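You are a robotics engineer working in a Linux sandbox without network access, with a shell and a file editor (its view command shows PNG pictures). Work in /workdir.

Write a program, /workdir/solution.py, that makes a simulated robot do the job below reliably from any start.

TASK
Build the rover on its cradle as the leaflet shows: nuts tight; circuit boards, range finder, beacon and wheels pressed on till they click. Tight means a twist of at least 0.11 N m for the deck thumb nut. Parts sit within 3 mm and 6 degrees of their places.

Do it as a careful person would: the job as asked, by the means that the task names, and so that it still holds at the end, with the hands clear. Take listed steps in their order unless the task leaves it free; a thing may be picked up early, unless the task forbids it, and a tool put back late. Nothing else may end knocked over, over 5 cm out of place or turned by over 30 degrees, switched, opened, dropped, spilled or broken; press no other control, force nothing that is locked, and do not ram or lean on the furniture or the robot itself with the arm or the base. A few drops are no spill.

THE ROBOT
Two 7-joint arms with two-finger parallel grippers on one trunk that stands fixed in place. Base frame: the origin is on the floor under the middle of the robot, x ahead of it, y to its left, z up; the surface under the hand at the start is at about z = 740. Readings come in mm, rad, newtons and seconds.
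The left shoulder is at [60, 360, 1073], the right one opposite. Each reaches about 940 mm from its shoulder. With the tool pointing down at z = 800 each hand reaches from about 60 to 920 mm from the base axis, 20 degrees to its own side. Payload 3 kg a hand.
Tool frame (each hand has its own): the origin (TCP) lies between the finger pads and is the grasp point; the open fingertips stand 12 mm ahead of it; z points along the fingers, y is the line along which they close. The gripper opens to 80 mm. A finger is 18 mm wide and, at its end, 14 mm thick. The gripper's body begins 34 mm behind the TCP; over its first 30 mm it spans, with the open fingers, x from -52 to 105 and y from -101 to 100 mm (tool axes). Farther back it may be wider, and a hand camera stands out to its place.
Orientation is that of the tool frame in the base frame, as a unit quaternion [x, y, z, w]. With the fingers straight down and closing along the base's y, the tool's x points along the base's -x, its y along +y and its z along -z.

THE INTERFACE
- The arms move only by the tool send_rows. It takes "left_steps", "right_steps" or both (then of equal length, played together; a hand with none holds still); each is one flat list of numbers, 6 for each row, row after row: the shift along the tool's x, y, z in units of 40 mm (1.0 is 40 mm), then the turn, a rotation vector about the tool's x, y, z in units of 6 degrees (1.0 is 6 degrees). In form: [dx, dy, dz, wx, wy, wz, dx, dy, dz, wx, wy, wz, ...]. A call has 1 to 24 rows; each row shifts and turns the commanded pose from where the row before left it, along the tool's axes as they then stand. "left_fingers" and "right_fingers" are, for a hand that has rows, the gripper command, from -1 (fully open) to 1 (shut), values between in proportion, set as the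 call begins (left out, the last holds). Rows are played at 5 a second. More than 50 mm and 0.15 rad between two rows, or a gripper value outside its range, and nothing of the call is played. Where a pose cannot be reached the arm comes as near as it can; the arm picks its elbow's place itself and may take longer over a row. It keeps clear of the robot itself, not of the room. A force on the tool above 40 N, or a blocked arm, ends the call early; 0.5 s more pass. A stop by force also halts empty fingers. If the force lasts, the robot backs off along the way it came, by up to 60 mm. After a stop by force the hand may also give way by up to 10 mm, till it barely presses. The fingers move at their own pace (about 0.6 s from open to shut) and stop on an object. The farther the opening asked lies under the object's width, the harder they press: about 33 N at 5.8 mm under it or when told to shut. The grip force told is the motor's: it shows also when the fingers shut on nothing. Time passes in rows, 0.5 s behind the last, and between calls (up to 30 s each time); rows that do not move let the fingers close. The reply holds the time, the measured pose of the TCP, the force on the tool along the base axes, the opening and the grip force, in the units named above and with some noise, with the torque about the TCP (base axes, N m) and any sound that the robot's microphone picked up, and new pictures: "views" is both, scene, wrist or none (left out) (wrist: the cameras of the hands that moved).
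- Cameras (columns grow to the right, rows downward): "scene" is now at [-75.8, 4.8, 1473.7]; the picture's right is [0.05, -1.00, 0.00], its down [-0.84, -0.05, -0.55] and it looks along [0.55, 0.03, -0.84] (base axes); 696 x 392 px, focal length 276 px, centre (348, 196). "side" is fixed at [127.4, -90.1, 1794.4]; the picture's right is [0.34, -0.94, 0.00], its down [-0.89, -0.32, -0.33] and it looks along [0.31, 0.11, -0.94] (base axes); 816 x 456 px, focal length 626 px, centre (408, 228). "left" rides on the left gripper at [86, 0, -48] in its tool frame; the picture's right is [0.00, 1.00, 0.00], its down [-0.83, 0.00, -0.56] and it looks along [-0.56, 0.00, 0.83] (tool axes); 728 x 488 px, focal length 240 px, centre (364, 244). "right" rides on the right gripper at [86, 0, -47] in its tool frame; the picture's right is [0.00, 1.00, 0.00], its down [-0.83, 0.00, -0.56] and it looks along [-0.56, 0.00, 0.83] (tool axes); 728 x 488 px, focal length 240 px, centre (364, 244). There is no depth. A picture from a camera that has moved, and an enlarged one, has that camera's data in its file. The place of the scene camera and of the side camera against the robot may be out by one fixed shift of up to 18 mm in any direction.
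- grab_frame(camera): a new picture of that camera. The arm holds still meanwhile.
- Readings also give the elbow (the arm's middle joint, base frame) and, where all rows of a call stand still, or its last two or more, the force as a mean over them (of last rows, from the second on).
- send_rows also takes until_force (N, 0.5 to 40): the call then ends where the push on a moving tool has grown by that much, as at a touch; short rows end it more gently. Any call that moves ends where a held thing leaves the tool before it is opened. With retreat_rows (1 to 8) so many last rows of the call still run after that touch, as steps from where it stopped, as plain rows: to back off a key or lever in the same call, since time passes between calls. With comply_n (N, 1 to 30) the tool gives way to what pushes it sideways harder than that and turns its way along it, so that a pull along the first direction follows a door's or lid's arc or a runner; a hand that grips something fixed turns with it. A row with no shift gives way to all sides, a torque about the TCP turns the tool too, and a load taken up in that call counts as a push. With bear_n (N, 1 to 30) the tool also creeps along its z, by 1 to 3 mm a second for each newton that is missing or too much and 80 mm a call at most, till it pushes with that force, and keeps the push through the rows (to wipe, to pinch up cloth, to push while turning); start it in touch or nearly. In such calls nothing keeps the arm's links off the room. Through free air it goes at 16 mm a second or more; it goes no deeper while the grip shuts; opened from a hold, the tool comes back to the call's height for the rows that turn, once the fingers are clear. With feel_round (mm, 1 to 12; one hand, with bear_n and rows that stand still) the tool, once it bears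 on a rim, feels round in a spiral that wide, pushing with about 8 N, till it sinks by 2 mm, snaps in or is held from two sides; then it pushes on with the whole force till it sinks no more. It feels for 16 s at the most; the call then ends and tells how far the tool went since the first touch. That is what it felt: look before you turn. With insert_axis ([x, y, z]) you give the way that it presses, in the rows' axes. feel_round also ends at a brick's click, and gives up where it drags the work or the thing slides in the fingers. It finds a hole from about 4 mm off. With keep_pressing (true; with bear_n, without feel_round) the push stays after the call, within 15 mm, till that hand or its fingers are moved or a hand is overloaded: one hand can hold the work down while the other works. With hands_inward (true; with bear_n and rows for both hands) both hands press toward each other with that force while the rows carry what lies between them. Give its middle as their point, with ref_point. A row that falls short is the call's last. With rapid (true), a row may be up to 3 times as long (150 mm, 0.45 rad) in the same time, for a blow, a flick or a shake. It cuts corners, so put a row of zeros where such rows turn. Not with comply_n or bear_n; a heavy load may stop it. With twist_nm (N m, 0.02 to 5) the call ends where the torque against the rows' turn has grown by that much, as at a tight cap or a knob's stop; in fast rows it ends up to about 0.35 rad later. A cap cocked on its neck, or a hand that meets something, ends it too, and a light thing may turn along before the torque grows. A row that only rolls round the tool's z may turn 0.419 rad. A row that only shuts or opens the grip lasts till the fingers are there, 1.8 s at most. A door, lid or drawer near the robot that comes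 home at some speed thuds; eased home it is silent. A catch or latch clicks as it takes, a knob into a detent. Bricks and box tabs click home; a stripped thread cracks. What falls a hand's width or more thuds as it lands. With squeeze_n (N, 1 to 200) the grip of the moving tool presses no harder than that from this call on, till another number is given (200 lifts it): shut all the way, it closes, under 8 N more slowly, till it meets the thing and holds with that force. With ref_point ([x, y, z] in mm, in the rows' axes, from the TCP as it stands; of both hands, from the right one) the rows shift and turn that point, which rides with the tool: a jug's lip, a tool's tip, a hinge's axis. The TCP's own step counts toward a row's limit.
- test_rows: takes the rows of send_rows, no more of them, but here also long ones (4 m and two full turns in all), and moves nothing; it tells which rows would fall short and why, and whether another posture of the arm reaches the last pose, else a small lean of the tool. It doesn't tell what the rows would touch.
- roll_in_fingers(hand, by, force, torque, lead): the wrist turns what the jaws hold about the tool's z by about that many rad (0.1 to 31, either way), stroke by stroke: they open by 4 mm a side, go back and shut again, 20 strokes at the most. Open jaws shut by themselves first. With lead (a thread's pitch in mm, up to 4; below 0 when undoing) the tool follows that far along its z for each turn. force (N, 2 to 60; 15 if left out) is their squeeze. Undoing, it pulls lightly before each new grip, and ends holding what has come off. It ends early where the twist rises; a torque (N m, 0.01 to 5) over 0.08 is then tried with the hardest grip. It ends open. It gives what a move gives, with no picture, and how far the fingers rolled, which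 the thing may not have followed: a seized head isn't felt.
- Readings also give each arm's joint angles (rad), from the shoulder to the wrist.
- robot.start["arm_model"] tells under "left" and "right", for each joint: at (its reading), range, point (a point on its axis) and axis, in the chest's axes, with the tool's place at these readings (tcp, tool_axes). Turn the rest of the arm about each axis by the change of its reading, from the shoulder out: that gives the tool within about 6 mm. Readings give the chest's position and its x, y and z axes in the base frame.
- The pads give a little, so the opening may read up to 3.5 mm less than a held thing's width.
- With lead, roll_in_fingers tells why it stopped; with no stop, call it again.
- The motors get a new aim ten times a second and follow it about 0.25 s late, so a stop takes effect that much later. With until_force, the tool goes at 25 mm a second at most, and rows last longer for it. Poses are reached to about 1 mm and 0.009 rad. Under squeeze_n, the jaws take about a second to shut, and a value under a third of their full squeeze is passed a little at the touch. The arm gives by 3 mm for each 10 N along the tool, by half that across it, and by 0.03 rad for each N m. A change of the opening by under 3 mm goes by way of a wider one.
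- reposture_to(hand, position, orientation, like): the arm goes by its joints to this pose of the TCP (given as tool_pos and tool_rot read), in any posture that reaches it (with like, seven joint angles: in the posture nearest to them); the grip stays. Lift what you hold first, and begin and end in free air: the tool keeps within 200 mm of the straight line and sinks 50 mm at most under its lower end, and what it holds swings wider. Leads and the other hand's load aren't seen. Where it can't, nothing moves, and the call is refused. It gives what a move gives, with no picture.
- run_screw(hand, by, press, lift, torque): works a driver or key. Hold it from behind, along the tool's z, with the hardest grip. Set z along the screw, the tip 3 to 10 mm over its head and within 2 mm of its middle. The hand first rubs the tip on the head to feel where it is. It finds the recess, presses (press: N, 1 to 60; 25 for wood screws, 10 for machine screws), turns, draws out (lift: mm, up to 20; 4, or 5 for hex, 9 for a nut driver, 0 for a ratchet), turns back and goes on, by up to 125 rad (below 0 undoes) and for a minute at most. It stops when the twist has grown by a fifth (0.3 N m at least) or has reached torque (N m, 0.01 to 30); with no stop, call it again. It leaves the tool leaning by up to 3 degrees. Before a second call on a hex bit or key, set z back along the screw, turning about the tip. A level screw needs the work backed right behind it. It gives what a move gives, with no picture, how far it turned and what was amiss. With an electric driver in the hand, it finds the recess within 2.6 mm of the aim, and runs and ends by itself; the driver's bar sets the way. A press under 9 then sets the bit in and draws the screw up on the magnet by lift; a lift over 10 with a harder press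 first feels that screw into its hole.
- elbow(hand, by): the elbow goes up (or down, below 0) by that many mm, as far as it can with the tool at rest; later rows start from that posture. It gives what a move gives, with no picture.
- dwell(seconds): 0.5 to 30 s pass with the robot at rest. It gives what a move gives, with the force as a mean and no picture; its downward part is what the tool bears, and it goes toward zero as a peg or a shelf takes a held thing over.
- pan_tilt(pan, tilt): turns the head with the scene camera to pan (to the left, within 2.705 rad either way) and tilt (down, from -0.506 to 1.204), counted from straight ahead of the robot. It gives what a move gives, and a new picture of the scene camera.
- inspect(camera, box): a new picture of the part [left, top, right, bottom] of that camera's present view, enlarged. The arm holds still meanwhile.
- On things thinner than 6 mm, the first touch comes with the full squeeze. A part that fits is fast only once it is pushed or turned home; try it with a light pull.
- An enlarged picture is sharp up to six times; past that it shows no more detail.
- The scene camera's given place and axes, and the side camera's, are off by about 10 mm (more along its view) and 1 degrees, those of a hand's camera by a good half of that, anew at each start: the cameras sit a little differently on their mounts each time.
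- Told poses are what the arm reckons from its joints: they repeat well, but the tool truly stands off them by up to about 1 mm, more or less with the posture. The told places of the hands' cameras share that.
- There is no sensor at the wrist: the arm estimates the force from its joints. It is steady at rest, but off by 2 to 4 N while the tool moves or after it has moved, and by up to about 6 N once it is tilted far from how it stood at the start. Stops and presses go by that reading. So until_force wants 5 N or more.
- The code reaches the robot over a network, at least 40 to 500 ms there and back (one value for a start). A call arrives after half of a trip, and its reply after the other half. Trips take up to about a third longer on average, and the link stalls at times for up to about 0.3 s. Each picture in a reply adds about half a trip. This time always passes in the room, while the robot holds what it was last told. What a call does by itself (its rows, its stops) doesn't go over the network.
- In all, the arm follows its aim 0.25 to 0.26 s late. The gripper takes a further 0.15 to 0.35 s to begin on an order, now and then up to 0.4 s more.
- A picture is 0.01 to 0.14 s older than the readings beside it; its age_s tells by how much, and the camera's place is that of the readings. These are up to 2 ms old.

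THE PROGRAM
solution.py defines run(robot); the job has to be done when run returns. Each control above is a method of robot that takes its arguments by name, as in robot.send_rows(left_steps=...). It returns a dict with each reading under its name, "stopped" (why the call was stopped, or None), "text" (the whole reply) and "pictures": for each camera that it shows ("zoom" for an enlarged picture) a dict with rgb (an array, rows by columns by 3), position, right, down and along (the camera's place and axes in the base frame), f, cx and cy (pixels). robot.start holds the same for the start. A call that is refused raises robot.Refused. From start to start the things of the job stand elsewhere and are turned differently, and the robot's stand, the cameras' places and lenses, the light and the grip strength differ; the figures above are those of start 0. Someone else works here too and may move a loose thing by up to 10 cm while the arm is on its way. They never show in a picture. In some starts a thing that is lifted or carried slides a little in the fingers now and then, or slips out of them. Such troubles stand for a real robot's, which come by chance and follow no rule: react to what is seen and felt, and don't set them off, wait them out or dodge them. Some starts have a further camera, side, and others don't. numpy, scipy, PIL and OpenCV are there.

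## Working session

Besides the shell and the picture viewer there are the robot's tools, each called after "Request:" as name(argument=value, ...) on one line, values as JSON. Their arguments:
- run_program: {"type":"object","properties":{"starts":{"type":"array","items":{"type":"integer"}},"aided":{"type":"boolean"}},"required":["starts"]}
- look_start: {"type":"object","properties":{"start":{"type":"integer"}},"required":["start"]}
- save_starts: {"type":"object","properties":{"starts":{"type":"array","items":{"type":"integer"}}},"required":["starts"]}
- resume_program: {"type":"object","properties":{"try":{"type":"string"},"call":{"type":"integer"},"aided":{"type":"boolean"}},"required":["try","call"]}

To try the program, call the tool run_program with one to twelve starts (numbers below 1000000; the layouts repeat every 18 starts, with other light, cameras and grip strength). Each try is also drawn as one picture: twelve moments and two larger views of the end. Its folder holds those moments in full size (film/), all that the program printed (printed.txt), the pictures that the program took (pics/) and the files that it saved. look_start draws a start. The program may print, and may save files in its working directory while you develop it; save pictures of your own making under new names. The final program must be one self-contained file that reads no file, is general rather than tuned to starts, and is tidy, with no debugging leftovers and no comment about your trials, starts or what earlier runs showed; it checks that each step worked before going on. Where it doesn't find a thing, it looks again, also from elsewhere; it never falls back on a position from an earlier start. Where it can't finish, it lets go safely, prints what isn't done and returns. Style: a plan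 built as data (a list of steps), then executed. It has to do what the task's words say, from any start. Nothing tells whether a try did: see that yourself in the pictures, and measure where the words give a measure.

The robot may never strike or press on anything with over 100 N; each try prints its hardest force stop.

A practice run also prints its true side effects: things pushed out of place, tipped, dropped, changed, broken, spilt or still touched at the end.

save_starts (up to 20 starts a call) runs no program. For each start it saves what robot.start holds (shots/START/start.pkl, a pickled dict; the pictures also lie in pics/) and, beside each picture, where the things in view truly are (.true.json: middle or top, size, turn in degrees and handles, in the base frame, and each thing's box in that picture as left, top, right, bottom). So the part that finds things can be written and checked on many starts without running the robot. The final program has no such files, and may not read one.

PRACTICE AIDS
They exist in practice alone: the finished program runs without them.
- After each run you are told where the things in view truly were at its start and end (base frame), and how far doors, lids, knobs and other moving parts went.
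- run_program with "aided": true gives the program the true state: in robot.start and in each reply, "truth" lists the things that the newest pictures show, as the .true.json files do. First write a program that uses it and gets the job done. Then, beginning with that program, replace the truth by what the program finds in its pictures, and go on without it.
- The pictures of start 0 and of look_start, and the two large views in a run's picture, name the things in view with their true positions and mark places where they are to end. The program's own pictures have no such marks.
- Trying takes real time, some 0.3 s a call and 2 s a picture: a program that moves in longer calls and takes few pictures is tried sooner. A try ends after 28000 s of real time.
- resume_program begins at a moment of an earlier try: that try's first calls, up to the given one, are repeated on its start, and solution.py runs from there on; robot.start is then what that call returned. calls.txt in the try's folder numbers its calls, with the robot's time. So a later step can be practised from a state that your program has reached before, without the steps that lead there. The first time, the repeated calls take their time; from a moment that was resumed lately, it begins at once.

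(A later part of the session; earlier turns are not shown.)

```bash
cd /workdir; cat src/g_job.py
```

```text
# ----------------------------------------------------------------------------
# The job
# ----------------------------------------------------------------------------

class Step:
    """One part of the leaflet.

    The part goes to its seat on its base, along the way given in the seat's axes; it first meets the base so many mm
    (depth) before it is home, and is then laid in, pressed on or screwed down.
    """

    def __init__(self, name, kind, base, seat, depth, finish, way=-Z):
        self.name, self.kind, self.base = name, KINDS[kind], base
        self.seat, self.depth, self.finish, self.way = seat, depth, finish, way


CORNERS = dict(zip(("rear left", "rear right", "front left", "front right"), POSTS))
PLAN = [
    Step("battery", "battery", "chassis", shift(-37, 0, 0), 6, "lay"),
    Step("left motor", "motor", "chassis", shift(30.5, 40, 11), 7, "lay"),
    Step("right motor", "motor", "chassis", shift(30.5, -40, 11) @ UPSIDE_DOWN, 7, "lay", way=Z),
    *[Step(f"{corner} spacer", "spacer", "chassis", shift(*post, 11), 31, "lay") for corner, post in CORNERS.items()],
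    Step("deck", "deck", "chassis", shift(z=22), 9, "lay"),
    *[Step(f"{corner} nut", "nut", "deck", shift(*post, 3), 6, "screw") for corner, post in CORNERS.items()],
    Step("controller", "controller", "deck", shift(z=9.5), 5, "press"),
    Step("shield", "shield", "controller", shift(-4, 0, 11.7), 6, "press"),
    Step("beacon", "beacon", "deck", shift(66, 0, 4), 7, "press"),
    Step("range finder", "finder", "deck", shift(-66, 0, 4), 7, "press"),
    *[Step(f"{side} wheel", "wheel", f"{side} motor", shift(20.5, 24.5, 0) @ turn(X, -90), 8, "press") for side in ("left", "right")]]


class Lookout:
    """Moves the arms through free air, and finds out where things are."""

    def __init__(self, robot):
        self.link = Link(robot)
        self.arms = [Arm(self.link, "left", 1), Arm(self.link, "right", -1)]
        self.scene, self.held, self.move = None, None, None

    def look(self, arm, points=None, rim=0.0):
        view = arm.look(points, rim)
        centre = view.at_height(view.size / 2, self.scene.bench[2, 3] + BOARD_TOP)
        width = view.pixel_size(centre) * view.size[0]
        arm.light = view.sort_colours(self.scene.ground(width / 60, centre, width), arm.light)
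        return view

    def travel(self, arm, pose, near=None):
        """Takes the hand to a pose by the shortest route that clears everything; the other hand goes out of the way."""
        for other in self.arms:
            if other is not arm and gap(other.pose, other.home)[0] > 30:
                self.route(other, other.home)
        self.route(arm, pose, near)

    def route(self, arm, pose, near=None):
        relief = Relief(self.scene, [self.held])
        load = moved(inverse(self.move.grip), self.held.kind.skin) if self.held else np.zeros((0, 3))
        (end,), (strain,) = arm.solve(pose, near)
        if not np.isfinite(strain):
            raise Trouble("a place is out of reach")
        here, there = (arm.pose, arm.joints), (pose, end)
        home = (arm.home, arm.solve(arm.home)[0][0])

        def above(stop, by):
            higher = shift(z=by) @ stop[0]
            higher[:2, 3] -= 0.25 * max(by - 60, 0) * unit(higher[:2, 3] - arm.pivots[0, :2])
            (joints,), (strain,) = arm.solve(higher, stop[1])
            return [(higher, joints)] if by and np.isfinite(strain) else []

        for via, (up, down) in itertools.product(([], [home]), ((0, 0), (50, 0), (0, 50), (50, 50), (130, 0), (0, 130), (130, 130))):
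            stops = [here] + above(here, up) + via + above(there, down) + [there]
            room = np.concatenate([relief.clearance(arm, a[1], b[1], load) for a, b in zip(stops, stops[1:])])
            if (room > np.minimum(20, np.where(np.arange(len(room)) < len(room) / 2, room[0], room[-1]) - 1)).all():
                break
        else:
            raise Trouble("no way is clear")
        for stop in stops[1:]:
            self.felt(arm.swing(*stop))

    def felt(self, reply):
        if reply["stopped"]:
            raise Trouble(reply["stopped"])

    def calibrate(self, arm):
        for _ in range(3):
            views = []
            for opening in (12, 80):
                arm.jaws(opening)
                views.append(arm.look(arm.pose[:3, 3], 55))
            mount, support = calibrate(views[::-1])
            if support > 0.35:
                arm.mount = mount
                return
        raise Trouble(f"the {arm.name} camera does not show the fingers")

    def find_bench(self):
        """Finds the chassis and the leaflet from high above."""
        views, found = [], []
        for arm in self.arms:
            self.felt(arm.swing(arm.home, arm.solve(arm.home)[0][0]))
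            self.calibrate(arm)
        level = 776.0
        ground = np.insert(lattice(np.arange(200, 950, 4.0), np.arange(-600, 600, 4.0)), 2, level, axis=2)
        for arm in self.arms:
            views.append(arm.look())
            arm.light = views[-1].sort_colours(ground[::3, ::3] + MAT_TOP * Z, arm.light)
            found += search(views[-1], FRAME, ground, lambda point: level - 4, lambda shape, pose: doubt(15, 8, 0.3, 8))
        merit, pose = max(found, key=lambda option: option[0], default=(0, None))
        if merit < 0.25:
            raise Trouble("the chassis is not in sight")
        self.scene = scene = Scene(settled(FRAME, pose))
        scene.leaflet = fit([(view, LEAFLET) for view in views], scene.leaflet, doubt(20, 0.5, 0.1, 3), 40)[0]
        return views

    def survey(self, offset=(0, 0, 0)):
        """Looks over the whole bench with both hands, and finds the loose parts anew."""
        scene, views, close = self.scene, [], []
        for arm in self.arms:
            station = pointing_down((0, 0, 0), 90 * arm.side, 20)
            station[:3, 3] = moved(scene.bench, np.add((-30, 225, 370), offset) * (1, arm.side, 1)) - (station @ MOUNT)[:3, 3]
            self.travel(arm, station)
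            arm.jaws(80)
            close.append(self.look(arm, scene.bench[:3, 3], 85))
            views += [self.look(arm, moved(scene.bench, (x, y * arm.side, -30)), 160) for y in (110, 370) for x in (-140, 100)]
        if len(scene.rover) == 1:
            scene.refit_rover(close, doubt(15, 10, 0.05, 3), 16)
            scene.bench = settled(FRAME, scene.rover["chassis"].pose)
            scene.leaflet[2, 3] = scene.bench[2, 3] + MAT_TOP
            scene.leaflet = fit([(view, LEAFLET) for view in views], scene.leaflet, doubt(20, 0.5, 0.1, 3), 16)[0]
        before, scene.loose = scene.loose, []
        for kind in KINDS.values():
            found = [Thing(kind, pose) for _, pose in scene.spot(views, kind, scene.ground())]
            found += [old for old in before if old.kind is kind and all(gap(old.pose, new.pose)[0] > 20 for new in found)]
            scene.loose += found[:kind.count - sum(part.kind is kind for part in scene.rover.values())]


class Builder(Lookout):
    """Carries the plan out."""

    def seat(self, step):
        return self.scene.rover[step.base].pose @ step.seat

    def choose(self, step):
        """The loose part to move next, and its move: one for this step if any can be gripped, else one in its way."""
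        scene = self.scene
        for offset in ((0, 0, 0), (-70, 40, -40), (50, -60, -20)):
            if not any(thing.kind is step.kind for thing in scene.loose):
                self.survey(offset)
        wanted = sorted((thing for thing in scene.loose if thing.kind is step.kind),
                        key=lambda thing: np.linalg.norm(thing.centre - self.seat(step)[:3, 3]))
        if not wanted:
            raise Trouble("the part is not to be found")
        others = sorted((np.linalg.norm(thing.centre - wanted[0].centre) - thing.shape.radius, i)
                        for i, thing in enumerate(scene.loose) if thing not in wanted and thing.kind.name != "wheel")
        for thing in wanted + [scene.loose[i] for distance, i in others if distance < 70]:
            move = self.plan(step, thing)
            if move:
                return thing, move
        raise Trouble("no grip is within reach")

    def plan(self, step, thing):
        """A move of the thing to the step's seat or, failing that, to a better place on the board."""
        self.scene.settle(thing)
        kind, relief, seat = thing.kind, Relief(self.scene, [thing]), self.seat(step)
        if kind.name == "wheel":
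            thing.pose = max(thing.pose, thing.pose @ UPSIDE_DOWN, key=lambda pose: pose[:3, 2] @ seat[:3, 2])
        screwed = step.finish == "screw"
        if kind is step.kind and (not screwed or thing.pose[2, 2] > 0.985):
            move = choose_move(self.arms, relief, thing, seat @ kind.spins, [0] if screwed else LEANS)
            if move:
                move.direct = True
                return move
        spots, costs = free_spots(relief, self.scene, thing, self.arms[int(seat[1, 3] < 0)])
        up = seat[2, :3] if kind is step.kind else thing.pose[2, :3]
        for lie, slack in itertools.product(sorted((lies[0] for lies in kind.lies), key=lambda lie: -lie[2, :3] @ up), sorted({0, kind.slack})):
            ways = [kind.resting(turn(Z, yaw) @ turn(Y, slack) @ lie) for yaw in range(0, 360, 45)]
            goals = np.array([shift(*spot) @ way for spot in spots for way in ways])
            move = choose_move(self.arms, relief, thing, goals, LEANS, np.repeat(costs, len(ways)))
            if move:
                return move
        return None

    def hover(self, arm, tool, joints, height=110.0):
        """The highest pose over the tool pose, up to that height, that the arm reaches."""
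        poses = np.array([raised(tool, by) for by in np.linspace(height, 55, 5)])
        return poses[np.isfinite(arm.solve(poses, joints)[1]).argmax()]

    def refind(self, arm, thing):
        """Looks for the thing where it should be, then round about, and gives the view. A thing that is gone is forgotten."""
        scene, shape, was = self.scene, thing.shape, thing.pose
        for within in (12 + shape.radius / 4, 130):
            view = self.look(arm, thing.centre, 0.9 * shape.radius + max(within, 35))
            found = scene.spot([view], thing.kind, scene.ground(1.5, thing.centre, within + shape.radius), [thing])
            found.append(rated(view, shape, best_fit([(view, shape)], was, scene.leeway(shape, was), 4), view.covered()))
            merit, pose = max(found, key=lambda option: option[0])
            if merit > thing.kind.least_merit:
                thing.pose = pose
                return view
        scene.loose.remove(thing)
        raise Lost("the part is not where it was")

    def pick(self, step, thing, move):
        """Takes hold of the thing; the move is chosen anew once the thing is seen from near."""
        scene = self.scene
        for _ in range(4):
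            arm, joints = move.arm, move.start_joints
            self.travel(arm, self.hover(arm, move.start @ move.grip, joints), joints)
            arm.jaws(move.width + PICK_SPARE)
            first = self.refind(arm, thing)
            width, move = move.width, self.plan(step, thing)
            if not move:
                raise Trouble("no grip is within reach")
            aside, askew = gap(arm.pose, raised(move.start @ move.grip, 85))
            if (move.arm, move.width) == (arm, width) and aside < 45 and askew < 20 and np.abs(move.start_joints - joints).max() < 0.6:
                break
        else:
            raise Trouble("the part does not stay put")
        self.felt(arm.glide(raised(move.start @ move.grip, 40)))
        second = self.look(arm, thing.corners, 12)
        scene.refit([first, second], thing, scene.leeway(thing.shape, thing.pose), 3)
        if belied(second, thing.shape, thing.pose):
            raise Trouble("the part has moved")
        thing.pose = thing.kind.aligned(settled(thing.kind, thing.pose), move.start)
        tool = thing.pose @ move.grip
        self.felt(arm.glide(raised(tool, 22)))
        if arm.glide(tool, until_force=8)["stopped"]:
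            if gap(arm.pose, tool)[0] > 3.5:
                raise Trouble("the fingers came down on something")
            arm.glide(raised(arm.pose, 1))
        arm.jaws(0)
        if not move.gripping():
            arm.jaws(move.width + PICK_SPARE)
            raise Trouble("the grip missed")
        move.close_on(thing.pose)
        self.held, self.move = thing, move
        self.felt(arm.glide(raised(arm.pose, 60)))

    def sight(self, step, views):
        """Brings the rover's pose, and above all that of the step's base, in line with the views."""
        scene = self.scene
        if scene.refit_rover(views, doubt(2, 1.5, 0.3, 0.6), 4) > 0.25:
            scene.refit(views, scene.rover[step.base], doubt(0.4, 0.2, 0.2, 0.3), 1.2)

    def check_grip(self, *others):
        """Measures how the part sits in the fingers, in a picture that also shows the other points."""
        move, thing = self.move, self.held
        thing.pose = move.part
        view = self.look(move.arm, np.vstack([thing.corners, *others]), 22)
        expected, spread = view.tool @ inverse(move.taken), doubt((0.7, 0.3), 1.0, (1, 3), 1, view.tool[:3, :3])
        support = self.scene.refit([view], thing, spread, 4, expected)
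        if support < 0.35 or gap(thing.pose, expected)[0] > 2:
            support = self.scene.refit([view], thing, 9 * spread, 8, expected)
        if support < 0.27:
            raise Trouble("the part does not sit right in the fingers")
        move.grip = inverse(thing.pose) @ view.tool
        view.hand = view.hand + [(thing.shape, thing.pose)]
        return view

    def way(self, step):
        return self.seat(step)[:3, :3] @ step.way

    def tool_at(self, step, short):
        """The tool pose that holds the part so many mm short of its seat."""
        return shift(*-short * self.way(step)) @ step.kind.aligned(self.seat(step), self.move.goal) @ self.move.grip

    def short(self, step):
        """How far the held part is from its seat, along its way."""
        return (self.seat(step) - self.move.part)[:3, 3] @ self.way(step)

    def line_up(self, step):
        """Brings the held part to just before its base, by two pictures of both."""
        arm, views = self.move.arm, []
        for short, over in ((5, 35), (7, 0)):
            self.felt(arm.glide(raised(self.tool_at(step, step.depth + short), over)))
            views.append(self.check_grip(moved(self.seat(step), step.kind.shape.corners)))
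            self.sight(step, views)
        self.felt(arm.glide(self.tool_at(step, step.depth + 4)))

    def lay(self, step):
        if self.short(step) > 1.8:
            self.move.arm.bear(self.way(step), 10, 1, feel_round=3)
        return self.short(step) < 2.5

    def press(self, step):
        """Presses till the part clicks; sideways only lightly, as the board would slide."""
        arm, way = self.move.arm, self.way(step)
        if not self.link.clicks and way[2] < -0.5:
            arm.bear(way, 20, 1, feel_round=3)
        if not self.link.clicks and self.short(step) < step.depth - 2:
            arm.glide(shift(*6 * way) @ arm.pose, 1.0, until_force=25)
        return self.link.clicks > 0

    def screw(self, step):
        """Runs the nut down till it has taken the twist twice running."""
        arm, tight = self.move.arm, 0
        arm.bear(self.way(step), 8, 1, feel_round=3)
        for _ in range(6):
            reply = self.link.call("roll_in_fingers", hand=arm.name, by=31, force=20, torque=0.17, lead=0.8)
            tight = tight + 1 if "twist" in (reply["stopped"] or "") else 0
            if tight == 2:
                return True
        return False

    def insert(self, step):
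        move, arm, thing = self.move, self.move.arm, self.held
        self.travel(arm, raised(self.tool_at(step, step.depth + 5), 45), move.goal_joints)
        for _ in range(3):
            self.line_up(step)
            self.link.clicks = 0
            arm.glide(self.tool_at(step, -3), 2.0, until_force=8)
            if getattr(self, step.finish)(step):
                break
            self.felt(arm.glide(shift(*(self.short(step) - step.depth - 6) * self.way(step)) @ arm.pose, 4.0))
        else:
            raise Trouble("the part does not go in")
        thing.pose = step.kind.aligned(self.seat(step), move.part)
        self.release()
        view = self.look(arm, thing.corners, 25)
        self.sight(step, [view])
        thing.pose = step.kind.aligned(self.seat(step), thing.pose)
        seat, spread = thing.pose, doubt(0.6, 0.6, 2, 2)
        spread[:3, :3] += 4 * np.outer(self.way(step), self.way(step))
        support = self.scene.refit([view], thing, spread, 4)
        aside, askew = gap(thing.pose, step.kind.aligned(seat, thing.pose))
        if support < 0.25 or aside > 2.8 or askew > 6:
            raise Trouble("the part is not home")
        self.scene.loose.remove(thing)
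        self.scene.rover[step.name] = thing

    def release(self):
        arm = self.move.arm
        if arm.opening < self.move.width + 3:
            arm.jaws(self.move.width + RELEASE_SPARE)
        self.held = None
        arm.glide(raised(arm.pose, 45))

    def set_down(self, goal, joints):
        move, arm, thing = self.move, self.move.arm, self.held
        self.travel(arm, raised(goal @ move.grip, 55), joints)
        self.felt(arm.glide(raised(goal @ move.grip, 20)))
        with contextlib.suppress(Trouble):
            self.check_grip()
        arm.glide(shift(z=-5) @ goal @ move.grip, 2.0, until_force=6)
        thing.pose = move.part
        self.release()

    def recover(self):
        """Leaves the hands empty and in free air; a part that has slipped out is looked for beneath the hand."""
        scene, move, thing = self.scene, self.move, self.held
        slipped = thing and not move.gripping()
        if slipped:
            self.held, below = None, move.part[:3, 3]
            thing.pose = move.start
            if np.linalg.norm((below - thing.centre)[:2]) > 40:
                thing.pose = shift(*below[:2], scene.floor(below)) @ thing.kind.lies[0][0]
        for arm in self.arms:
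            if arm.pose[2, 3] < scene.bench[2, 3] + 90:
                arm.glide(raised(arm.pose, scene.bench[2, 3] + 100 - arm.pose[2, 3]))
        if slipped:
            self.refind(move.arm, thing)
        elif thing:
            self.set_down(move.start, move.start_joints)

    def fit_part(self, step):
        """Brings a part home, by way of the board where it first needs another grip, and tries again after a trouble."""
        troubles, trouble = 0, None
        for _ in range(12):
            try:
                if trouble:
                    self.recover()
                    if isinstance(trouble, Lost) or troubles % 3 == 0:
                        self.survey()
                    trouble = None
                self.pick(step, *self.choose(step))
                if self.move.direct:
                    return self.insert(step)
                self.set_down(self.move.goal, self.move.goal_joints)
            except Trouble as new:
                troubles, trouble = troubles + 1, new
        raise trouble or Trouble("the part could not be brought to its place")

    def withdraw(self):
        """Puts down whatever is held, and takes both hands clear of the work."""
        for _ in range(3):
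            with contextlib.suppress(Trouble):
                if self.scene:
                    self.recover()
                    self.travel(self.arms[0], self.arms[0].home)
                return


def run(robot):
    builder, to_do = Builder(robot), list(PLAN)
    try:
        builder.find_bench()
        builder.survey()
        while to_do:
            builder.fit_part(to_do[0])
            to_do.pop(0)
    except Trouble as trouble:
        print(f"Not done ({trouble}):", ", ".join(step.name for step in to_do))
    builder.withdraw()
```

```bash
cd /workdir; cat dev/hook.py dev/dlib.py dev/build.sh dev/lg.sh dev/ov.py dev/nuts.py dev/t_plan.py; ls runs | tail -30
```

```text
# ============================ DEV HOOK ============================
import os, pickle, time, traceback, json
np.set_printoptions(precision=2, suppress=True, linewidth=200)
CFG = json.load(open('/workdir/dev/cfg.json'))
_LOG = open('log.txt', 'w'); _N = [0]; _T0 = time.time(); _B = [None]
def log(*a):
    print(*a, file=_LOG, flush=True)
def pstr(T): return f"{T[:3,3]} {Rotation.from_matrix(T[:3,:3]).as_euler('xyz',degrees=True).round(1)}"
def tstr(a, b):
    t = twist_between(a, b); return f"{t[:3]} {np.degrees(t[3:]).round(1)}"
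_ROUTINE = ('clock', 'left', 'right', 'chest', 'head')
_call = Link.call
def call(self, control, **k):
    _N[0] += 1
    try: r = _call(self, control, **k)
    except Trouble as e:
        log(f'#{_N[0]} {control} REFUSED {e}'); raise
    if control in ('inspect', 'grab_frame'): return r
    h = k.get('hand') or ('left' if 'left_steps' in k else 'right')
    o = {a: (np.round(b, 2).tolist() if not isinstance(b, str) else b) for a, b in k.items() if not a.endswith('_steps') and a not in ('hand', 'like', 'orientation', 'position')}
    extra = [l[:150] for l in r['text'].split('\n') if l.strip() and not l.startswith(_ROUTINE) and not l.startswith('stopped')]
    n = len(k.get(h + '_steps', [])) // 6
    log(f"#{_N[0]} {r['clock']:.0f}s {control[:6]} {h[0]} {n or ''} {o or ''} -> {r[h+'_tool_pos']} F{r[h+'_contact_force']} T{r[h+'_wrist_torque']} w{r[h+'_gripper_width']} g{r[h+'_grasp_force']}", *extra, *([f"STOP<{r['stopped'].split('; the commanded')[0].replace('stopped in ','')[:170]}>"] if r['stopped'] else []),
        *[f'KEY {a}' for a, b in r.items() if not a.startswith(_ROUTINE + ('stopped', 'the ')) and a not in ('text', 'stopped', 'pictures')])
    return r
Link.call = call
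_glide = Arm.glide
def glide(self, pose, *a, **k):
    r = _glide(self, pose, *a, **k); log('      miss', tstr(pose, self.pose)); return r
Arm.glide = glide
_alook = Arm.look
_VIEWS = []
def alook(self, *a, **k):
    v = _alook(self, *a, **k); v.n = _N[0]; v.drawn = {}; _VIEWS.append(v)
    os.makedirs('my', exist_ok=True)
    pickle.dump(dict(f=v.f, cx=v.centre[0] + .5, cy=v.centre[1] + .5, tool=v.tool, opening=v.opening, arm=self.name, mount=self.mount, light=self.light, scene=_dump_scene()), open(f'my/{v.n:04d}.pkl', 'wb'))
    cv2.imwrite(f'my/{v.n:04d}.png', v.rgb[..., ::-1], [cv2.IMWRITE_PNG_COMPRESSION, 1])
    return v
Arm.look = alook
def _flush():
    for v in _VIEWS: pickle.dump(v.drawn, open(f'my/{v.n:04d}.fit', 'wb'))
    _VIEWS.clear()
def _key(t):
    for n, x in _B[0].scene.rover.items():
        if x is t: return n
    return t.kind.name
_refit = Scene.refit
def refit(self, views, thing, *a, **k):
    p = thing.pose; s = _refit(self, views, thing, *a, **k)
    log(f'   refit {_key(thing)} v{[v.n for v in views]} s={s:.2f} d={tstr(p, thing.pose)}')
    for v in views: v.drawn[_key(thing)] = (thing.kind.name, thing.pose)
    return s
Scene.refit = refit
_rr = Scene.refit_rover
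def rr(self, views, *a, **k):
    p = self.rover['chassis'].pose; s = _rr(self, views, *a, **k)
    log(f"   rover v{[v.n for v in views]} s={s:.2f} d={tstr(p, self.rover['chassis'].pose)} at {pstr(self.rover['chassis'].pose)}")
    for v in views:
        for n, t in self.rover.items(): v.drawn[n] = (t.kind.name, t.pose)
    return s
Scene.refit_rover = rr
_spot = Scene.spot
def spot(self, views, kind, *a, **k):
    f = _spot(self, views, kind, *a, **k)
    log(f'   spot {kind.name} v{[v.n for v in views][:2]}', *[f'| {m:.2f} {pstr(p)}' for m, p in f])
    for v in views:
        for i, (m, p) in enumerate(f): v.drawn[f'{kind.name}{i}'] = (kind.name, p)
    return f
Scene.spot = spot
_plan = Builder.plan
def plan(self, step, thing):
    t = time.process_time(); m = _plan(self, step, thing)
    if not m: log('   plan NONE', thing.kind.name, pstr(thing.pose)); return m
    log(f'   plan {m.arm.name} {thing.kind.name} direct={m.direct} w={m.width} take {pstr(m.start @ m.grip)} leave {pstr(m.goal @ m.grip)} q={m.goal_joints} {time.process_time()-t:.1f}s')
    return m
Builder.plan = plan
_short = Builder.short; _S = [0]
def short(self, step):
    s = _short(self, step); (s != _S[0]) and log(f'   short {s:.2f} off {tstr(self.tool_at(step, s), self.move.arm.pose)}'); _S[0] = s; return s
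Builder.short = short
_tinit = Trouble.__init__
def tinit(self, *a):
    log('   !! TROUBLE', *a); print(_N[0], str(a[0])[-48:], end='; '); _tinit(self, *a)
Trouble.__init__ = tinit
def _dump_scene():
    s = _B[0] and _B[0].scene
    return s and dict(bench=s.bench, leaflet=s.leaflet, rover={n: (t.kind.name, t.pose) for n, t in s.rover.items()}, loose=[(t.kind.name, t.pose) for t in s.loose])
def _load_scene(d):
    s = Scene(d['bench']); s.leaflet = d['leaflet']; K = dict(KINDS, chassis=FRAME)
    s.rover = {n: Thing(K[k], frame(p[:3, 3], Rotation.from_matrix(p[:3, :3]).as_matrix())) for n, (k, p) in d['rover'].items()}; s.loose = [Thing(K[k], p) for k, p in d['loose']]
    return s
_fit_part = Builder.fit_part
def fit_part(self, step):
    if step.name in self.scene.rover or any(w in step.name for w in CFG.get('skip', ())): return
    _flush()
    log(f'=== {step.name} after call {_N[0]} real {time.time()-_T0:.0f}s cpu {time.process_time():.0f}s')
    st = dict(self.link.readings); st['pictures'] = {a.name: a.lens for a in self.arms}
    pickle.dump(dict(scene=_dump_scene(), start=st, arms=[(a.mount, a.light) for a in self.arms]), open(f'state_{_N[0]}.pkl', 'wb'))
    if step.name == CFG.get('stop'): raise SystemError('stop')
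    _fit_part(self, step)
    if step.name in self.scene.rover:
        p = self.scene.rover[step.name].pose; log('   SEATED', tstr(step.kind.aligned(self.seat(step), p), p))
Builder.fit_part = fit_part
_binit = Builder.__init__
def binit(self, robot):
    _B[0] = self
    if robot.start['clock'] < 1: return _binit(self, robot)
    d = pickle.load(open(f"/workdir/runs/{CFG['try']}/state_{CFG.get('state', CFG['call'])}.pkl", 'rb')); _N[0] = CFG['call']
    now = dict(robot.start); robot.start = d['start']; _binit(self, robot)
    self.link.readings.update({k: v for k, v in now.items() if k != 'pictures'})
    self.scene = _load_scene(d['scene'])
    for a, (m, l) in zip(self.arms, d['arms']): a.mount, a.light = m, l
    self.find_bench = lambda: None
    first = self.survey
    def survey(*a, **k): self.survey = first
    self.survey = survey
Builder.__init__ = binit
_run = run
def run(robot):
    try:
        if CFG.get('exp'): exec(open('/workdir/dev/' + CFG['exp']).read(), dict(globals(), b=Builder(robot), robot=robot))
        else: _run(robot)
    except Exception as e:
        log(traceback.format_exc()); print('EXC', repr(e)[:80], 'call', _N[0])
    _flush(); log(f'=== end real {time.time()-_T0:.0f}s cpu {time.process_time():.0f}s')
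import os,sys,pickle,glob,json,time
os.environ['OMP_NUM_THREADS']='1'; os.environ['OPENBLAS_NUM_THREADS']='1'
sys.path.insert(0,'/workdir')
from mont import mont
for f in sorted(glob.glob('/workdir/src/[a-z]_*.py')): exec(compile(open(f).read(),f,'exec'))
np.set_printoptions(precision=2,suppress=True,linewidth=200)
def told(d): 
    return frame(d['position'],Rotation.from_matrix(np.array([d['right'],d['down'],d['along']]).T).as_matrix())
def loadpic(path):
    d=pickle.load(open(path+'.pkl','rb')); d['rgb']=cv2.imread(path+'.png')[...,::-1].copy(); return d
def draw(view,items,img=None,up=1,gain=1.0):
    img=(view.rgb[...,::-1].astype(np.float32)*gain).clip(0,255).astype(np.uint8) if img is None else img
    if up!=1: img=cv2.resize(img,None,fx=up,fy=up,interpolation=cv2.INTER_CUBIC)
    img=np.ascontiguousarray(img)
    for shape,pose in items:
        e=Edges(view,shape,pose,1)
        if not e.count: continue
        w=e.match(np.zeros((1,6)),.2)[1][0]
        for p,k in zip(view.project(e.points),w):
            q=(p+.5)*up-.5
            img[int(round(q[1])),int(round(q[0]))]=(0,255,0) if k>.4 else (255,0,255)
    return img

def pstr(T): return f"{T[:3,3]} {Rotation.from_matrix(T[:3,:3]).as_euler('xyz',degrees=True)}"
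def loadview(path,mount=MOUNT,**k):
    d=loadpic(path); v=View(d,d['tool'],mount,d['opening'],**k); v.name=path; return v
RUNS=sorted(glob.glob('/workdir/runs/008_*'),key=lambda p:int(p.split('start')[-1]))
exec(open('/workdir/dev/layouts.py').read().split("if __name__")[0])
def truth_chassis(r):
    L=layout(int(r.split('start')[-1])%18); m=[t['centre'] for t in L if t['name']=='gear motor']
    return shift(round((m[0][0]+49)/10)*10,round((m[0][1]+m[1][1])/20)*10,775.8)
def mounts(): return pickle.load(open('/workdir/dev/mounts.pkl','rb'))
GROUND=np.dstack([lattice(np.arange(-225,200,5.),np.arange(-600,600,5.)),np.full((240,85),-32.)]).reshape(-1,3)
def colourmap(v):
    cols=np.array([(90,150,200),(130,110,80),(0,0,0),(0,230,255),(0,120,255),(0,0,220),(0,200,0),(255,60,0),(255,255,255),(170,170,170)],np.float32)
    t=v.table[:,:10]; c=cols[t.argmax(1)]; w=t.max(1,keepdims=True).clip(0,.7)/.7
    return (c*w+(1-w)*np.array([255,0,255])).astype(np.uint8)[v.codes]
def rundir(r): return sorted(glob.glob(f'/workdir/runs/{r}*'))[-1]
KK=dict(KINDS,chassis=FRAME)
def load_scene(d):
    s=Scene(d['bench']); s.leaflet=d['leaflet']
    s.rover={n:Thing(KK[k],p) for n,(k,p) in d['rover'].items()}; s.loose=[Thing(KK[k],p) for k,p in d['loose']]
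    return s
def myview(r,n):
    p=f'{rundir(r)}/my/{int(n):04d}'; d=loadpic(p); v=View(d,d['tool'],d['mount'],d['opening']); v.n=n; v.d=d
    v.drawn=pickle.load(open(p+'.fit','rb')) if os.path.exists(p+'.fit') else {}
    if d['scene']:
        v.scene=sc=load_scene(d['scene']); c=v.at_height(v.size/2,sc.bench[2,3]+BOARD_TOP); w=v.pixel_size(c)*v.size[0]
        v.light=v.sort_colours(sc.ground(w/60,c,w),d['light'])
    return v
class _R: pass
def builder_at(run,n):
    d=pickle.load(open(f'{rundir(run)}/state_{n}.pkl','rb')); rb=_R(); rb.start=d['start']; b=Builder(rb); b.scene=load_scene(d['scene'])
    for a,(m,l) in zip(b.arms,d['arms']): a.mount,a.light=m,l
    return b
#!/bin/bash
# usage: build.sh [final | JSON]
cd /workdir
if [ "$1" = final ]; then cat src/[a-z]_*.py > solution.py; else echo "${1:-{\}}" > dev/cfg.json; cat src/[a-z]_*.py dev/hook.py > solution.py; fi
python3 -m py_compile solution.py && rm -rf __pycache__
#!/bin/bash
# usage: lg.sh RUN [from-pattern [to-pattern]]
f=$(ls -d /workdir/runs/$1* | tail -1)/log.txt
if [ -n "$2" ]; then sed -n "/$2/,/${3:-=== end}/p" $f; else cat $f; fi | grep -v "miss\|repost.*g[0-9.]*$" | sed 's/ T\[[^]]*\]//; s/  */ /g; s/\[ /[/g' | cut -c1-${W:-260}
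# usage: ov.py RUN n1 n2 ... [-r raw] [-g gain] [-s scale] [-c cols] -> v/ov.png
exec(open('/workdir/dev/dlib.py').read())
import argparse
ap=argparse.ArgumentParser(); ap.add_argument('run'); ap.add_argument('ns',nargs='+'); ap.add_argument('-r',action='store_true'); ap.add_argument('-g',type=float,default=1.5); ap.add_argument('-s',type=float,default=1.0); ap.add_argument('-c',type=int,default=2); ap.add_argument('-o',default='v/ov.png')
A=ap.parse_args()
def rundir(r): return sorted(glob.glob(f'/workdir/runs/{r}*'))[-1]
K=dict(KINDS,chassis=FRAME); ims=[]
for n in A.ns:
    r=A.run
    if ':' in n: r,n=n.split(':')
    p=f'{rundir(r)}/my/{int(n):04d}'; d=loadpic(p); v=View(d,d['tool'],d['mount'],d['opening'])
    dr=pickle.load(open(p+'.fit','rb')) if os.path.exists(p+'.fit') else {}
    img=(255*(v.rgb[...,::-1]/255.)**(1/A.g)).astype(np.uint8)
    if not A.r:
        items=[(K[k].shape,T) for k,T in dr.values()]
        for it in items+v.hand[1:]:
            v.hiders=[x for x in v.hand+items if x is not it]; img=draw(v,[it],img)
    cv2.putText(img,str(n),(4,16),0,.6,(255,255,255)); ims.append(cv2.resize(img,None,fx=A.s,fy=A.s,interpolation=cv2.INTER_AREA) if A.s!=1 else img)
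h,w=max(i.shape[0] for i in ims),max(i.shape[1] for i in ims); c=min(A.c,len(ims)); out=np.zeros((h*-(-len(ims)//c),w*c,3),np.uint8)
for k,i in enumerate(ims): out[k//c*h:k//c*h+i.shape[0],k%c*w:k%c*w+i.shape[1]]=i
cv2.imwrite(A.o,out)
import sys,re,glob
for r in sorted(glob.glob(f'/workdir/runs/{sys.argv[1]}*')):
    out=[];cur=None
    for l in open(r+'/log.txt'):
        if l.startswith('==='):
            if cur: out.append(' '.join(cur))
            cur=[] if 'nut' in l else None
        elif cur is not None:
            if 'roll_i' in l: cur.append(re.search(r'rolled: ([-\d.]+)',l).group(1)[:4]+('!' if 'twist' in l else '?' if 'STOP' in l else ''))
            elif 'SEATED' in l: cur.append('z'+re.findall(r'[-\d.]+',l.split(']')[0])[-1])
            elif 'TROUBLE' in l: cur.append('T')
    print(r[-3:],' | '.join(out))
exec(open('/workdir/dev/dlib.py').read())
L=pickle.load(open('dev/labels.pkl','rb'))
CODE=dict(D='deck',W='wheel',S='shield',B='battery',C='controller',M='motor',b='beacon',F='finder',n='nut',s='spacer')
class R: pass
ims=[]
def diag(b,th):
    kind=th.kind; rel=Relief(b.scene,[th]); out=[]
    for hold,w,ds in kind.holds:
        for flip,lean,d in itertools.product((UPRIGHT,HALF_TURN),LEANS,ds):
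            T=th.pose@kind.spins@hold@flip@turn(Y,180+lean)@shift(z=-d); T=T[np.isfinite(slant(T))]
            if not len(T): continue
            f=rel.headroom(carried(T,finger_points(w,w+PICK_SPARE)),1)[0]; h=rel.headroom(carried(T,HAND_POINTS),6)[0]
            out+=[(min(a-.6,(c-4)/3),a,c,lean,d,w,t) for a,c,t in zip(f,h,T)]
    out.sort(key=lambda o:-o[0])
    for o in out[:2]: print('      f %.1f h %.1f lean %d d %.1f w %d'%o[1:6],pstr(o[6]),[round(a.solve(o[6])[1][0],1) for a in b.arms])
    i,j=(th.centre[:2]-rel.corner).astype(int); im=((Relief(b.scene).layers[1][i-130:i+130,j-130:j+130]-735)*3).clip(0,255).astype(np.uint8); im=cv2.applyColorMap(im,cv2.COLORMAP_TURBO)
    for p in moved(out[0][6],np.vstack([finger_points(out[0][5]+10),HAND_POINTS[HAND_POINTS[:,2]>-60]])): cv2.circle(im,(int(p[1]-rel.corner[1]-j+130),int(p[0]-rel.corner[0]-i+130)),0,(255,255,255))
    im=np.ascontiguousarray(im[::-1,::-1]); cv2.putText(im,f'{k} {kind.name}',(0,12),0,.5,(255,255,255)); cv2.imwrite(f'v/diag_{k}_{kind.name}.png',im)
for k in sys.argv[1:]:
    r=f'/workdir/runs/008_start{k}'; rb=R(); rb.start=pickle.load(open('shots/0/start.pkl','rb')); b=Builder(rb)
    C=truth_chassis(r); b.scene=sc=Scene(C); sc.leaflet=fit([(loadview(f'{r}/my/home_{a}',mounts()[r,a]),LEAFLET) for a in('left','right')],sc.leaflet,doubt(20,.5,.1,3),40)[0]
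    sc.loose=[Thing(KINDS[CODE[c]],p) for c,p,t in L[r]]+[Thing(KINDS['wheel'],C@shift(60,150*s,2)@turn(X,90)) for s in SIDES]
    print('start',k,C[:3,3])
    for st in PLAN:
        th=[t for t in sc.loose if t.kind is st.kind]
        if not th: print('  missing',st.name); sc.rover[st.name]=Thing(st.kind,b.seat(st)); continue
        th=min(th,key=lambda t:np.linalg.norm(t.centre-b.seat(st)[:3,3]))
        for i in range(3):
            t0=time.time()
            try: th,m=b.choose(st); d=m.direct
            except Trouble as e: print('  FAIL',st.name,e,pstr(th.pose)); diag(b,th); break
            a,c=m.start@m.grip,m.goal@m.grip
            if len(sys.argv)==2 or not d or tilt(c)>14 or time.time()-t0>3: print(f'  {st.name:18} {th.kind.name} {m.arm.name[0]} {d} w{m.width} take {a[:3,3].round()} t{tilt(a):.0f} leave {c[:3,3].round()} t{tilt(c):.0f} cam {np.degrees(np.arctan2(c[1,0],c[0,0])):.0f} {time.time()-t0:.1f}s')
            th.pose=m.goal
            if st.kind.slack and 5<tilt(th.pose)<25: th.pose=shift(*th.pose[:2,3],C[2,3]+BOARD_TOP)
            if d: break
        th=th if th.kind is st.kind else [t for t in sc.loose if t.kind is st.kind][0]; th.pose=b.seat(st); sc.loose.remove(th); sc.rover[st.name]=th
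008_start13
008_start15
008_start16
008_start19
008_start2
008_start22
008_start26
008_start3
008_start7
009_start9
010_start9
011_start9
012_start9
013_start9
014_start11
014_start4
014_start5
014_start9
015_start100
015_start101
015_start102
015_start103
015_start104
015_start105
015_start106
015_start107
015_start108
015_start109
015_start110
015_start111
```

```bash
cd /workdir; W=230 dev/lg.sh 015_start103 "=== left wheel" | head -120
```

```text
=== left wheel after call 419 real 3533s cpu 81s
 plan left wheel direct=True w=59 take [591.04 153.47 779.87] [180. -0. 90.1] leave [574.77 67.33 789.46] [179.7 -0.5 90. ] q=[0.52 0.59 -0. 2.04 -0.02 0.51 -1.04] 0.1s
#422 1387s send_r l 1 {'left_fingers': -0.65} -> [590.5, 153.5, 889.3] F[1.3, 2.1, 0.2] w66.2 g0.1
 spot wheel v[423] | 0.57 [585.12 149.79 778.6 ] [90.2 -0.8 0.1]
 plan left wheel direct=True w=59 take [585.11 153.78 779.89] [180. -0.2 90.2] leave [574.77 67.33 789.46] [179.7 -0.5 90. ] q=[0.52 0.59 -0. 2.04 -0.02 0.51 -1.04] 0.1s
#424 1388s send_r l 3 -> [585.9, 153.5, 820.7] F[1.3, 2.7, 0.9] w66.2 g0.0
 refit wheel v[423, 425] s=0.48 d=[-0.03 -0.04 1.67] [0.1 -1.8 0.1]
#426 1390s send_r l 1 -> [585.1, 153.9, 803.8] F[2.2, 1.2, -1.1] w66.2 g0.1
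#427 1392s send_r l 1 {'until_force': 8} -> [584.7, 153.8, 781.2] F[2.5, 0.7, 0.2] w66.2 g0.0
#428 1394s send_r l 1 {'left_fingers': 1.0} -> [584.8, 153.4, 781.1] F[2.1, 0.9, -0.7] w58.8 g44.0
#429 1395s send_r l 3 -> [584.4, 153.9, 840.9] F[0.4, 0.9, -1.8] w58.8 g43.1
#431 1397s send_r l 1 -> [574.4, 81.0, 824.2] F[2.3, 2.0, -0.2] w58.8 g43.0
 refit wheel v[432] s=0.45 d=[-0.01 -0.11 -0.23] [0.1 0.2 -0.3]
 rover v[432] s=0.57 d=[-0.14 0.13 0.24] [-0. 0.2 0.3] at [523.68 -1.32 775.21] [-0. 0.1 0.2]
 refit left motor v[432] s=0.55 d=[0.36 -0.09 0. ] [-0. -0. -0.]
#433 1399s send_r l 2 -> [574.5, 81.6, 789.3] F[0.9, 2.4, 2.0] w58.8 g43.4
 refit wheel v[434] s=0.43 d=[-0.01 -0.06 -0.07] [-0.2 0.1 0.1]
 rover v[432, 434] s=0.50 d=[0.25 0.28 0.2 ] [0. -0.1 0. ] at [523.93 -1.03 775.41] [-0. -0. 0.2]
 refit left motor v[432, 434] s=0.44 d=[-0.02 -0.31 0.25] [0.1 0.1 0.1]
#435 1401s send_r l 1 -> [575.1, 79.2, 790.4] F[-0.1, 1.4, -0.3] w58.8 g43.7
#436 1403s send_r l 8 {'until_force': 8} -> [575.0, 72.5, 789.7] F[2.9, 2.9, -0.4] w58.8 g43.9 STOP<row 7 (left hand): the force on the tool changed by as much as was asked>
 short 4.99 off [0.24 0. -0.19] [0. 0. -0.2]
#437 1405s send_r l 7 {'until_force': 25} -> [574.9, 67.9, 789.7] F[0.0, 4.1, 0.6] w58.8 g44.1
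 short 0.39 off [0.11 0. -0.15] [0. 0. -0.2]
#438 1406s send_r l 4 -> [574.8, 80.0, 789.3] F[2.7, 1.6, -1.1] w58.8 g44.0
#439 1407s send_r l 2 -> [574.5, 80.6, 824.6] F[1.0, 2.5, -0.9] w58.8 g43.5
 refit wheel v[440] s=0.45 d=[0.03 0.03 0.08] [0.2 -0.1 -0.1]
 rover v[440] s=0.56 d=[0. -1.14 -0.93] [0. -0. -0.1] at [523.93 -2.18 774.48] [0. -0. 0.1]
 refit left motor v[440] s=0.63 d=[-0.1 0.05 0. ] [0. 0. -0.]
#441 1409s send_r l 2 -> [574.3, 81.6, 789.7] F[0.1, 2.7, -0.9] w58.8 g44.3
 refit wheel v[442] s=0.43 d=[-0.02 0.01 -0.08] [-0.3 0.3 -0. ]
 rover v[440, 442] s=0.46 d=[-0.35 -0.18 -0.02] [-0.1 0.2 -0.1] at [523.58 -2.36 774.46] [-0.1 0.1 -0. ]
 refit left motor v[440, 442] s=0.37 d=[0. 0.04 0.01] [-0. -0. -0.]
#443 1411s send_r l 1 -> [575.6, 78.2, 788.8] F[2.1, 3.4, 0.3] w58.8 g43.9
#444 1413s send_r l 8 {'until_force': 8} -> [575.3, 73.2, 789.4] F[1.8, 2.2, 0.5] w58.8 g43.8 STOP<row 6 (left hand): the force on the tool changed by as much as was asked>
 short 7.18 off [0.66 0. 0.59] [-0.1 -0.2 0. ]
#445 1414s send_r l 2 -> [574.8, 80.5, 788.8] F[-0.1, 1.3, -0.2] w58.8 g43.9
#446 1415s send_r l 2 -> [574.6, 78.7, 823.5] F[1.0, 2.8, -0.4] w58.8 g44.1
 refit wheel v[447] s=0.47 d=[0.01 0. 0.1 ] [0.2 -0.2 0.1]
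 rover v[447] s=0.55 d=[0.78 0.2 0.47] [0. -0.1 0.1] at [524.36 -2.15 774.93] [-0. 0. 0.1]
 refit left motor v[447] s=0.61 d=[0.11 -0.01 0. ] [-0. -0. -0.]
#448 1417s send_r l 2 -> [574.8, 81.2, 790.2] F[1.3, 3.8, -0.2] w58.8 g43.8
 refit wheel v[449] s=0.43 d=[-0.02 -0.04 -0.09] [-0.2 0.1 0.2]
 rover v[447, 449] s=0.46 d=[-0.12 0.59 0.17] [0. -0.1 -0.1] at [524.24 -1.57 775.1 ] [0. -0.1 -0. ]
 refit left motor v[447, 449] s=0.43 d=[-0.08 -0.43 0.35] [0. 0.1 0.1]
#450 1419s send_r l 1 -> [575.5, 78.8, 789.9] F[2.6, 4.6, -0.3] w58.8 g43.7
#451 1421s send_r l 8 {'until_force': 8} -> [575.7, 73.0, 790.0] F[0.9, 1.3, 1.9] w58.8 g43.6 STOP<row 6 (left hand): the force on the tool changed by as much as was asked>
 short 6.61 off [0.41 0. -0.09] [-0. 0.1 -0.3]
#452 1422s send_r l 2 -> [575.5, 80.3, 789.7] F[2.1, 3.2, 0.1] w58.8 g43.6
 !! TROUBLE the part does not go in
#453 1423s send_r l 4 -> [574.3, 80.3, 874.8] F[2.3, 2.5, 2.0] w58.8 g44.5
#455 1425s send_r l 2 -> [585.4, 152.8, 802.3] F[1.1, 1.0, 0.6] w58.8 g43.7
 refit wheel v[456] s=0.43 d=[0.01 -0.03 0.02] [0.1 -0.1 -0. ]
#457 1428s send_r l 13 {'until_force': 6} -> [585.2, 153.0, 790.8] F[0.3, 2.0, 1.4] w58.8 g43.5 STOP<row 8 (left hand): the force on the tool changed by as much as was asked>
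#458 1430s send_r l 1 {'left_fingers': -0.6} -> [585.2, 153.0, 790.7] F[0.4, 2.4, 2.0] w63.8 g0.1
#459 1430s send_r l 2 -> [585.1, 153.6, 835.0] F[0.1, 2.5, -0.5] w63.8 g0.0
 plan left wheel direct=True w=59 take [585.2 153.14 790.99] [180. -0.3 90.3] leave [575.31 66.56 790.2 ] [179.8 -0.6 90.2] q=[0.52 0.59 -0. 2.04 -0.02 0.52 -1.03] 0.1s
#461 1434s send_r l 8 {'left_fingers': -0.65} -> [585.3, 152.8, 901.2] F[0.8, 2.2, 0.2] w65.8 g0.1
 spot wheel v[462] | 0.52 [580.95 178.03 763.99] [-15.4 -0.3 0.1]
 plan left wheel direct=True w=59 take [580.98 176.81 768.12] [180. -49.6 91. ] leave [575.31 67.83 789.93] [179.8 24.4 90.1] q=[0.5 0.58 0. 2.08 0.97 0.45 -1.95] 0.2s
 spot wheel v[464] | 0.56 [581.2 178.35 763.71] [-11.5 0.2 1. ]
 plan left wheel direct=True w=59 take [581.19 177.15 770.33] [180. -42.6 89.9] leave [575.31 68.29 789.67] [179.8 34.4 90.1] q=[0.46 0.59 0. 2.07 1.26 0.56 -2.23] 0.2s
#465 1439s send_r l 3 -> [580.5, 177.7, 811.4] F[1.0, 1.6, -0.5] w65.8 g0.0
 refit wheel v[464, 466] s=0.50 d=[-0.07 0.01 0.2 ] [-1.4 -0.3 0.8]
#467 1440s send_r l 1 -> [581.2, 177.5, 792.0] F[0.9, 3.9, 2.9] w65.8 g0.1
#468 1442s send_r l 1 {'until_force': 8} -> [581.1, 177.2, 770.8] F[1.0, 1.0, 1.9] w65.8 g0.0
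#469 1444s send_r l 1 {'left_fingers': 1.0} -> [580.8, 176.7, 770.3] F[2.8, 0.0, -0.4] w59.0 g43.7
#470 1445s send_r l 3 -> [580.2, 176.5, 829.8] F[1.6, 3.3, -0.2] w59.0 g43.8
#473 1450s send_r l 1 -> [575.2, 81.0, 825.3] F[1.2, 0.1, 2.0] w59.0 g43.7
 refit wheel v[474] s=0.45 d=[-0.01 -0.58 -0.55] [0.3 0.2 -0.1]
 rover v[474] s=0.41 d=[-0.05 -1.15 0.51] [-0.2 0.2 0.2] at [524.2 -2.72 775.62] [-0.2 0.1 0.2]
 refit left motor v[474] s=0.42 d=[-0.07 0.31 -0.16] [-0. -0. -0.1]
#475 1452s send_r l 2 -> [574.6, 82.7, 791.1] F[2.0, 0.9, 2.7] w59.0 g44.0
 refit wheel v[476] s=0.42 d=[-0.02 0.05 -0.06] [0.5 0.2 -0.1]
 rover v[474, 476] s=0.39 d=[-0. 0.54 0.19] [0.1 0. 0.1] at [524.2 -2.17 775.8 ] [-0.1 0.1 0.3]
 refit left motor v[474, 476] s=0.48 d=[0.01 0.08 -0.19] [-0. -0.1 -0. ]
#477 1454s send_r l 1 -> [574.4, 80.7, 790.7] F[1.1, -0.8, 3.4] w59.0 g43.6
#478 1456s send_r l 8 {'until_force': 8} -> [575.4, 76.5, 791.4] F[0.3, 2.7, 2.9] w59.0 g43.9 STOP<row 6 (left hand): the force on the tool changed by as much as was asked>
 short 7.94 off [0.59 0. 0.58] [-0. 0.3 -0.2]
#479 1457s send_r l 2 -> [574.9, 82.0, 790.4] F[-0.2, 0.8, 1.9] w59.0 g44.2
#480 1458s send_r l 2 -> [573.9, 82.5, 825.4] F[1.3, 1.5, 0.3] w59.0 g42.9
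 refit wheel v[481] s=0.44 d=[0.04 -0.06 0.07] [-0.7 0.1 0.1]
 rover v[481] s=0.48 d=[0.57 -0.41 -0.39] [-0.1 -0.1 -0.4] at [524.77 -2.58 775.42] [-0.2 0. -0.1]
 refit left motor v[481] s=0.51 d=[0.05 0.08 0.02] [-0. 0.1 -0.1]
#482 1460s send_r l 2 -> [576.0, 82.1, 790.5] F[-0.6, 2.1, 1.2] w59.0 g43.5
 refit wheel v[483] s=0.42 d=[-0.05 0.07 -0.06] [0.6 0.1 -0.2]
 rover v[481, 483] s=0.49 d=[-0.03 0.28 0.04] [0. 0.1 0.1] at [524.74 -2.31 775.45] [-0.2 0.2 -0. ]
 refit left motor v[481, 483] s=0.57 d=[0.06 0. 0. ] [0. 0. 0.]
#484 1462s send_r l 1 -> [576.5, 79.9, 790.6] F[-0.8, 1.8, 1.7] w59.0 g43.9
#485 1464s send_r l 8 {'until_force': 8} -> [576.3, 76.3, 791.4] F[-0.4, 4.2, 1.4] w59.0 g43.7 STOP<row 5 (left hand): the force on the tool changed by as much as was asked>
 short 8.13 off [0.32 0. 1.06] [-0.1 -0.1 -0.4]
#486 1465s send_r l 2 -> [576.2, 81.7, 790.6] F[0.7, -0.1, 2.1] w59.0 g44.0
#487 1466s send_r l 2 -> [575.8, 81.8, 825.3] F[-0.6, 1.4, 1.1] w59.0 g44.0
 refit wheel v[488] s=0.43 d=[0.04 -0.1 0.13] [-1.1 -0. 0.2]
 rover v[488] s=0.49 d=[-0.17 -0.02 -0.31] [0. -0.1 -0.2] at [524.57 -2.33 775.14] [-0.1 0.1 -0.2]
 refit left motor v[488] s=0.49 d=[0.07 0.05 0. ] [-0. 0.1 -0. ]
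#489 1468s send_r l 2 -> [576.4, 82.4, 790.5] F[1.7, 2.0, 1.9] w59.0 g43.5
 refit wheel v[490] s=0.41 d=[-0.05 0.11 -0.1 ] [1. 0.2 -0.2]
 rover v[488, 490] s=0.43 d=[0.01 0.73 0.24] [0.1 -0. 0. ] at [524.58 -1.6 775.38] [-0. 0.1 -0.2]
 refit left motor v[488, 490] s=0.58 d=[0.14 -0.01 -0.13] [0. -0. 0.]
#491 1470s send_r l 1 -> [575.9, 80.5, 790.3] F[-0.5, 0.5, 0.9] w59.0 g44.2
#492 1472s send_r l 8 {'until_force': 8} -> [576.2, 76.1, 790.6] F[0.9, 2.6, 1.4] w59.0 g43.9 STOP<row 6 (left hand): the force on the tool changed by as much as was asked>
 short 7.40 off [-0.03 -0.01 0.21] [0.1 -0. 0.2]
#493 1472s send_r l 2 -> [575.9, 82.3, 790.2] F[0.7, -0.2, 5.1] w59.0 g44.0
 !! TROUBLE the part does not go in
#494 1474s send_r l 4 -> [574.9, 83.0, 875.3] F[1.5, 2.2, 2.3] w59.0 g43.7
#496 1478s send_r l 2 -> [580.9, 176.6, 791.1] F[0.1, 1.1, -0.1] w59.0 g43.6
 refit wheel v[497] s=0.48 d=[0.03 -0.07 0.18] [-1.1 -0.3 0.2]
#498 1482s send_r l 13 {'until_force': 6} -> [580.7, 176.5, 770.7] F[2.0, 4.2, 4.6] w59.0 g43.5 STOP<row 12 (left hand): the force on the tool changed by as much as was asked>
#499 1484s send_r l 1 {'left_fingers': -0.6} -> [580.7, 176.4, 770.6] F[2.3, 2.4, 3.1] w64.0 g0.2
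#500 1484s send_r l 2 -> [580.0, 175.9, 815.5] F[-0.4, 3.5, 0.0] w64.0 g0.0
 plan left wheel direct=True w=59 take [580.81 177.34 768.1 ] [180. -45.9 92.1] leave [576.24 68.33 789.43] [-179.9 29.5 89.9] q=[0.48 0.58 0. 2.07 1.12 0.51 -2.1 ] 0.2s
#502 1488s send_r l 8 {'left_fingers': -0.65} -> [580.7, 177.3, 877.7] F[0.2, 1.5, 2.0] w66.0 g0.1
 spot wheel v[503] | 0.56 [580.98 178.55 764.15] [-11.5 -0.4 -0.7]
 plan left wheel direct=True w=59 take [580.94 177.18 770.49] [180. -47.6 89.9] leave [576.24 68.33 789.43] [-179.9 29.5 89.9] q=[0.48 0.58 0. 2.07 1.12 0.51 -2.1 ] 0.2s
#504 1490s send_r l 3 -> [581.1, 177.5, 811.1] F[1.4, 0.9, 2.5] w66.0 g0.1
 refit wheel v[503, 505] s=0.53 d=[-0.13 -0.09 0.22] [-1. 0.3 -0.1]
#506 1492s send_r l 1 -> [580.9, 176.3, 792.0] F[0.0, 0.9, -0.1] w66.0 g0.0
#507 1493s send_r l 1 {'until_force': 8} -> [580.9, 177.5, 770.8] F[2.5, 3.1, 2.0] w66.0 g0.1
#508 1495s send_r l 1 {'left_fingers': 1.0} -> [580.8, 177.3, 771.0] F[3.1, 3.3, 0.7] w59.0 g43.8
```

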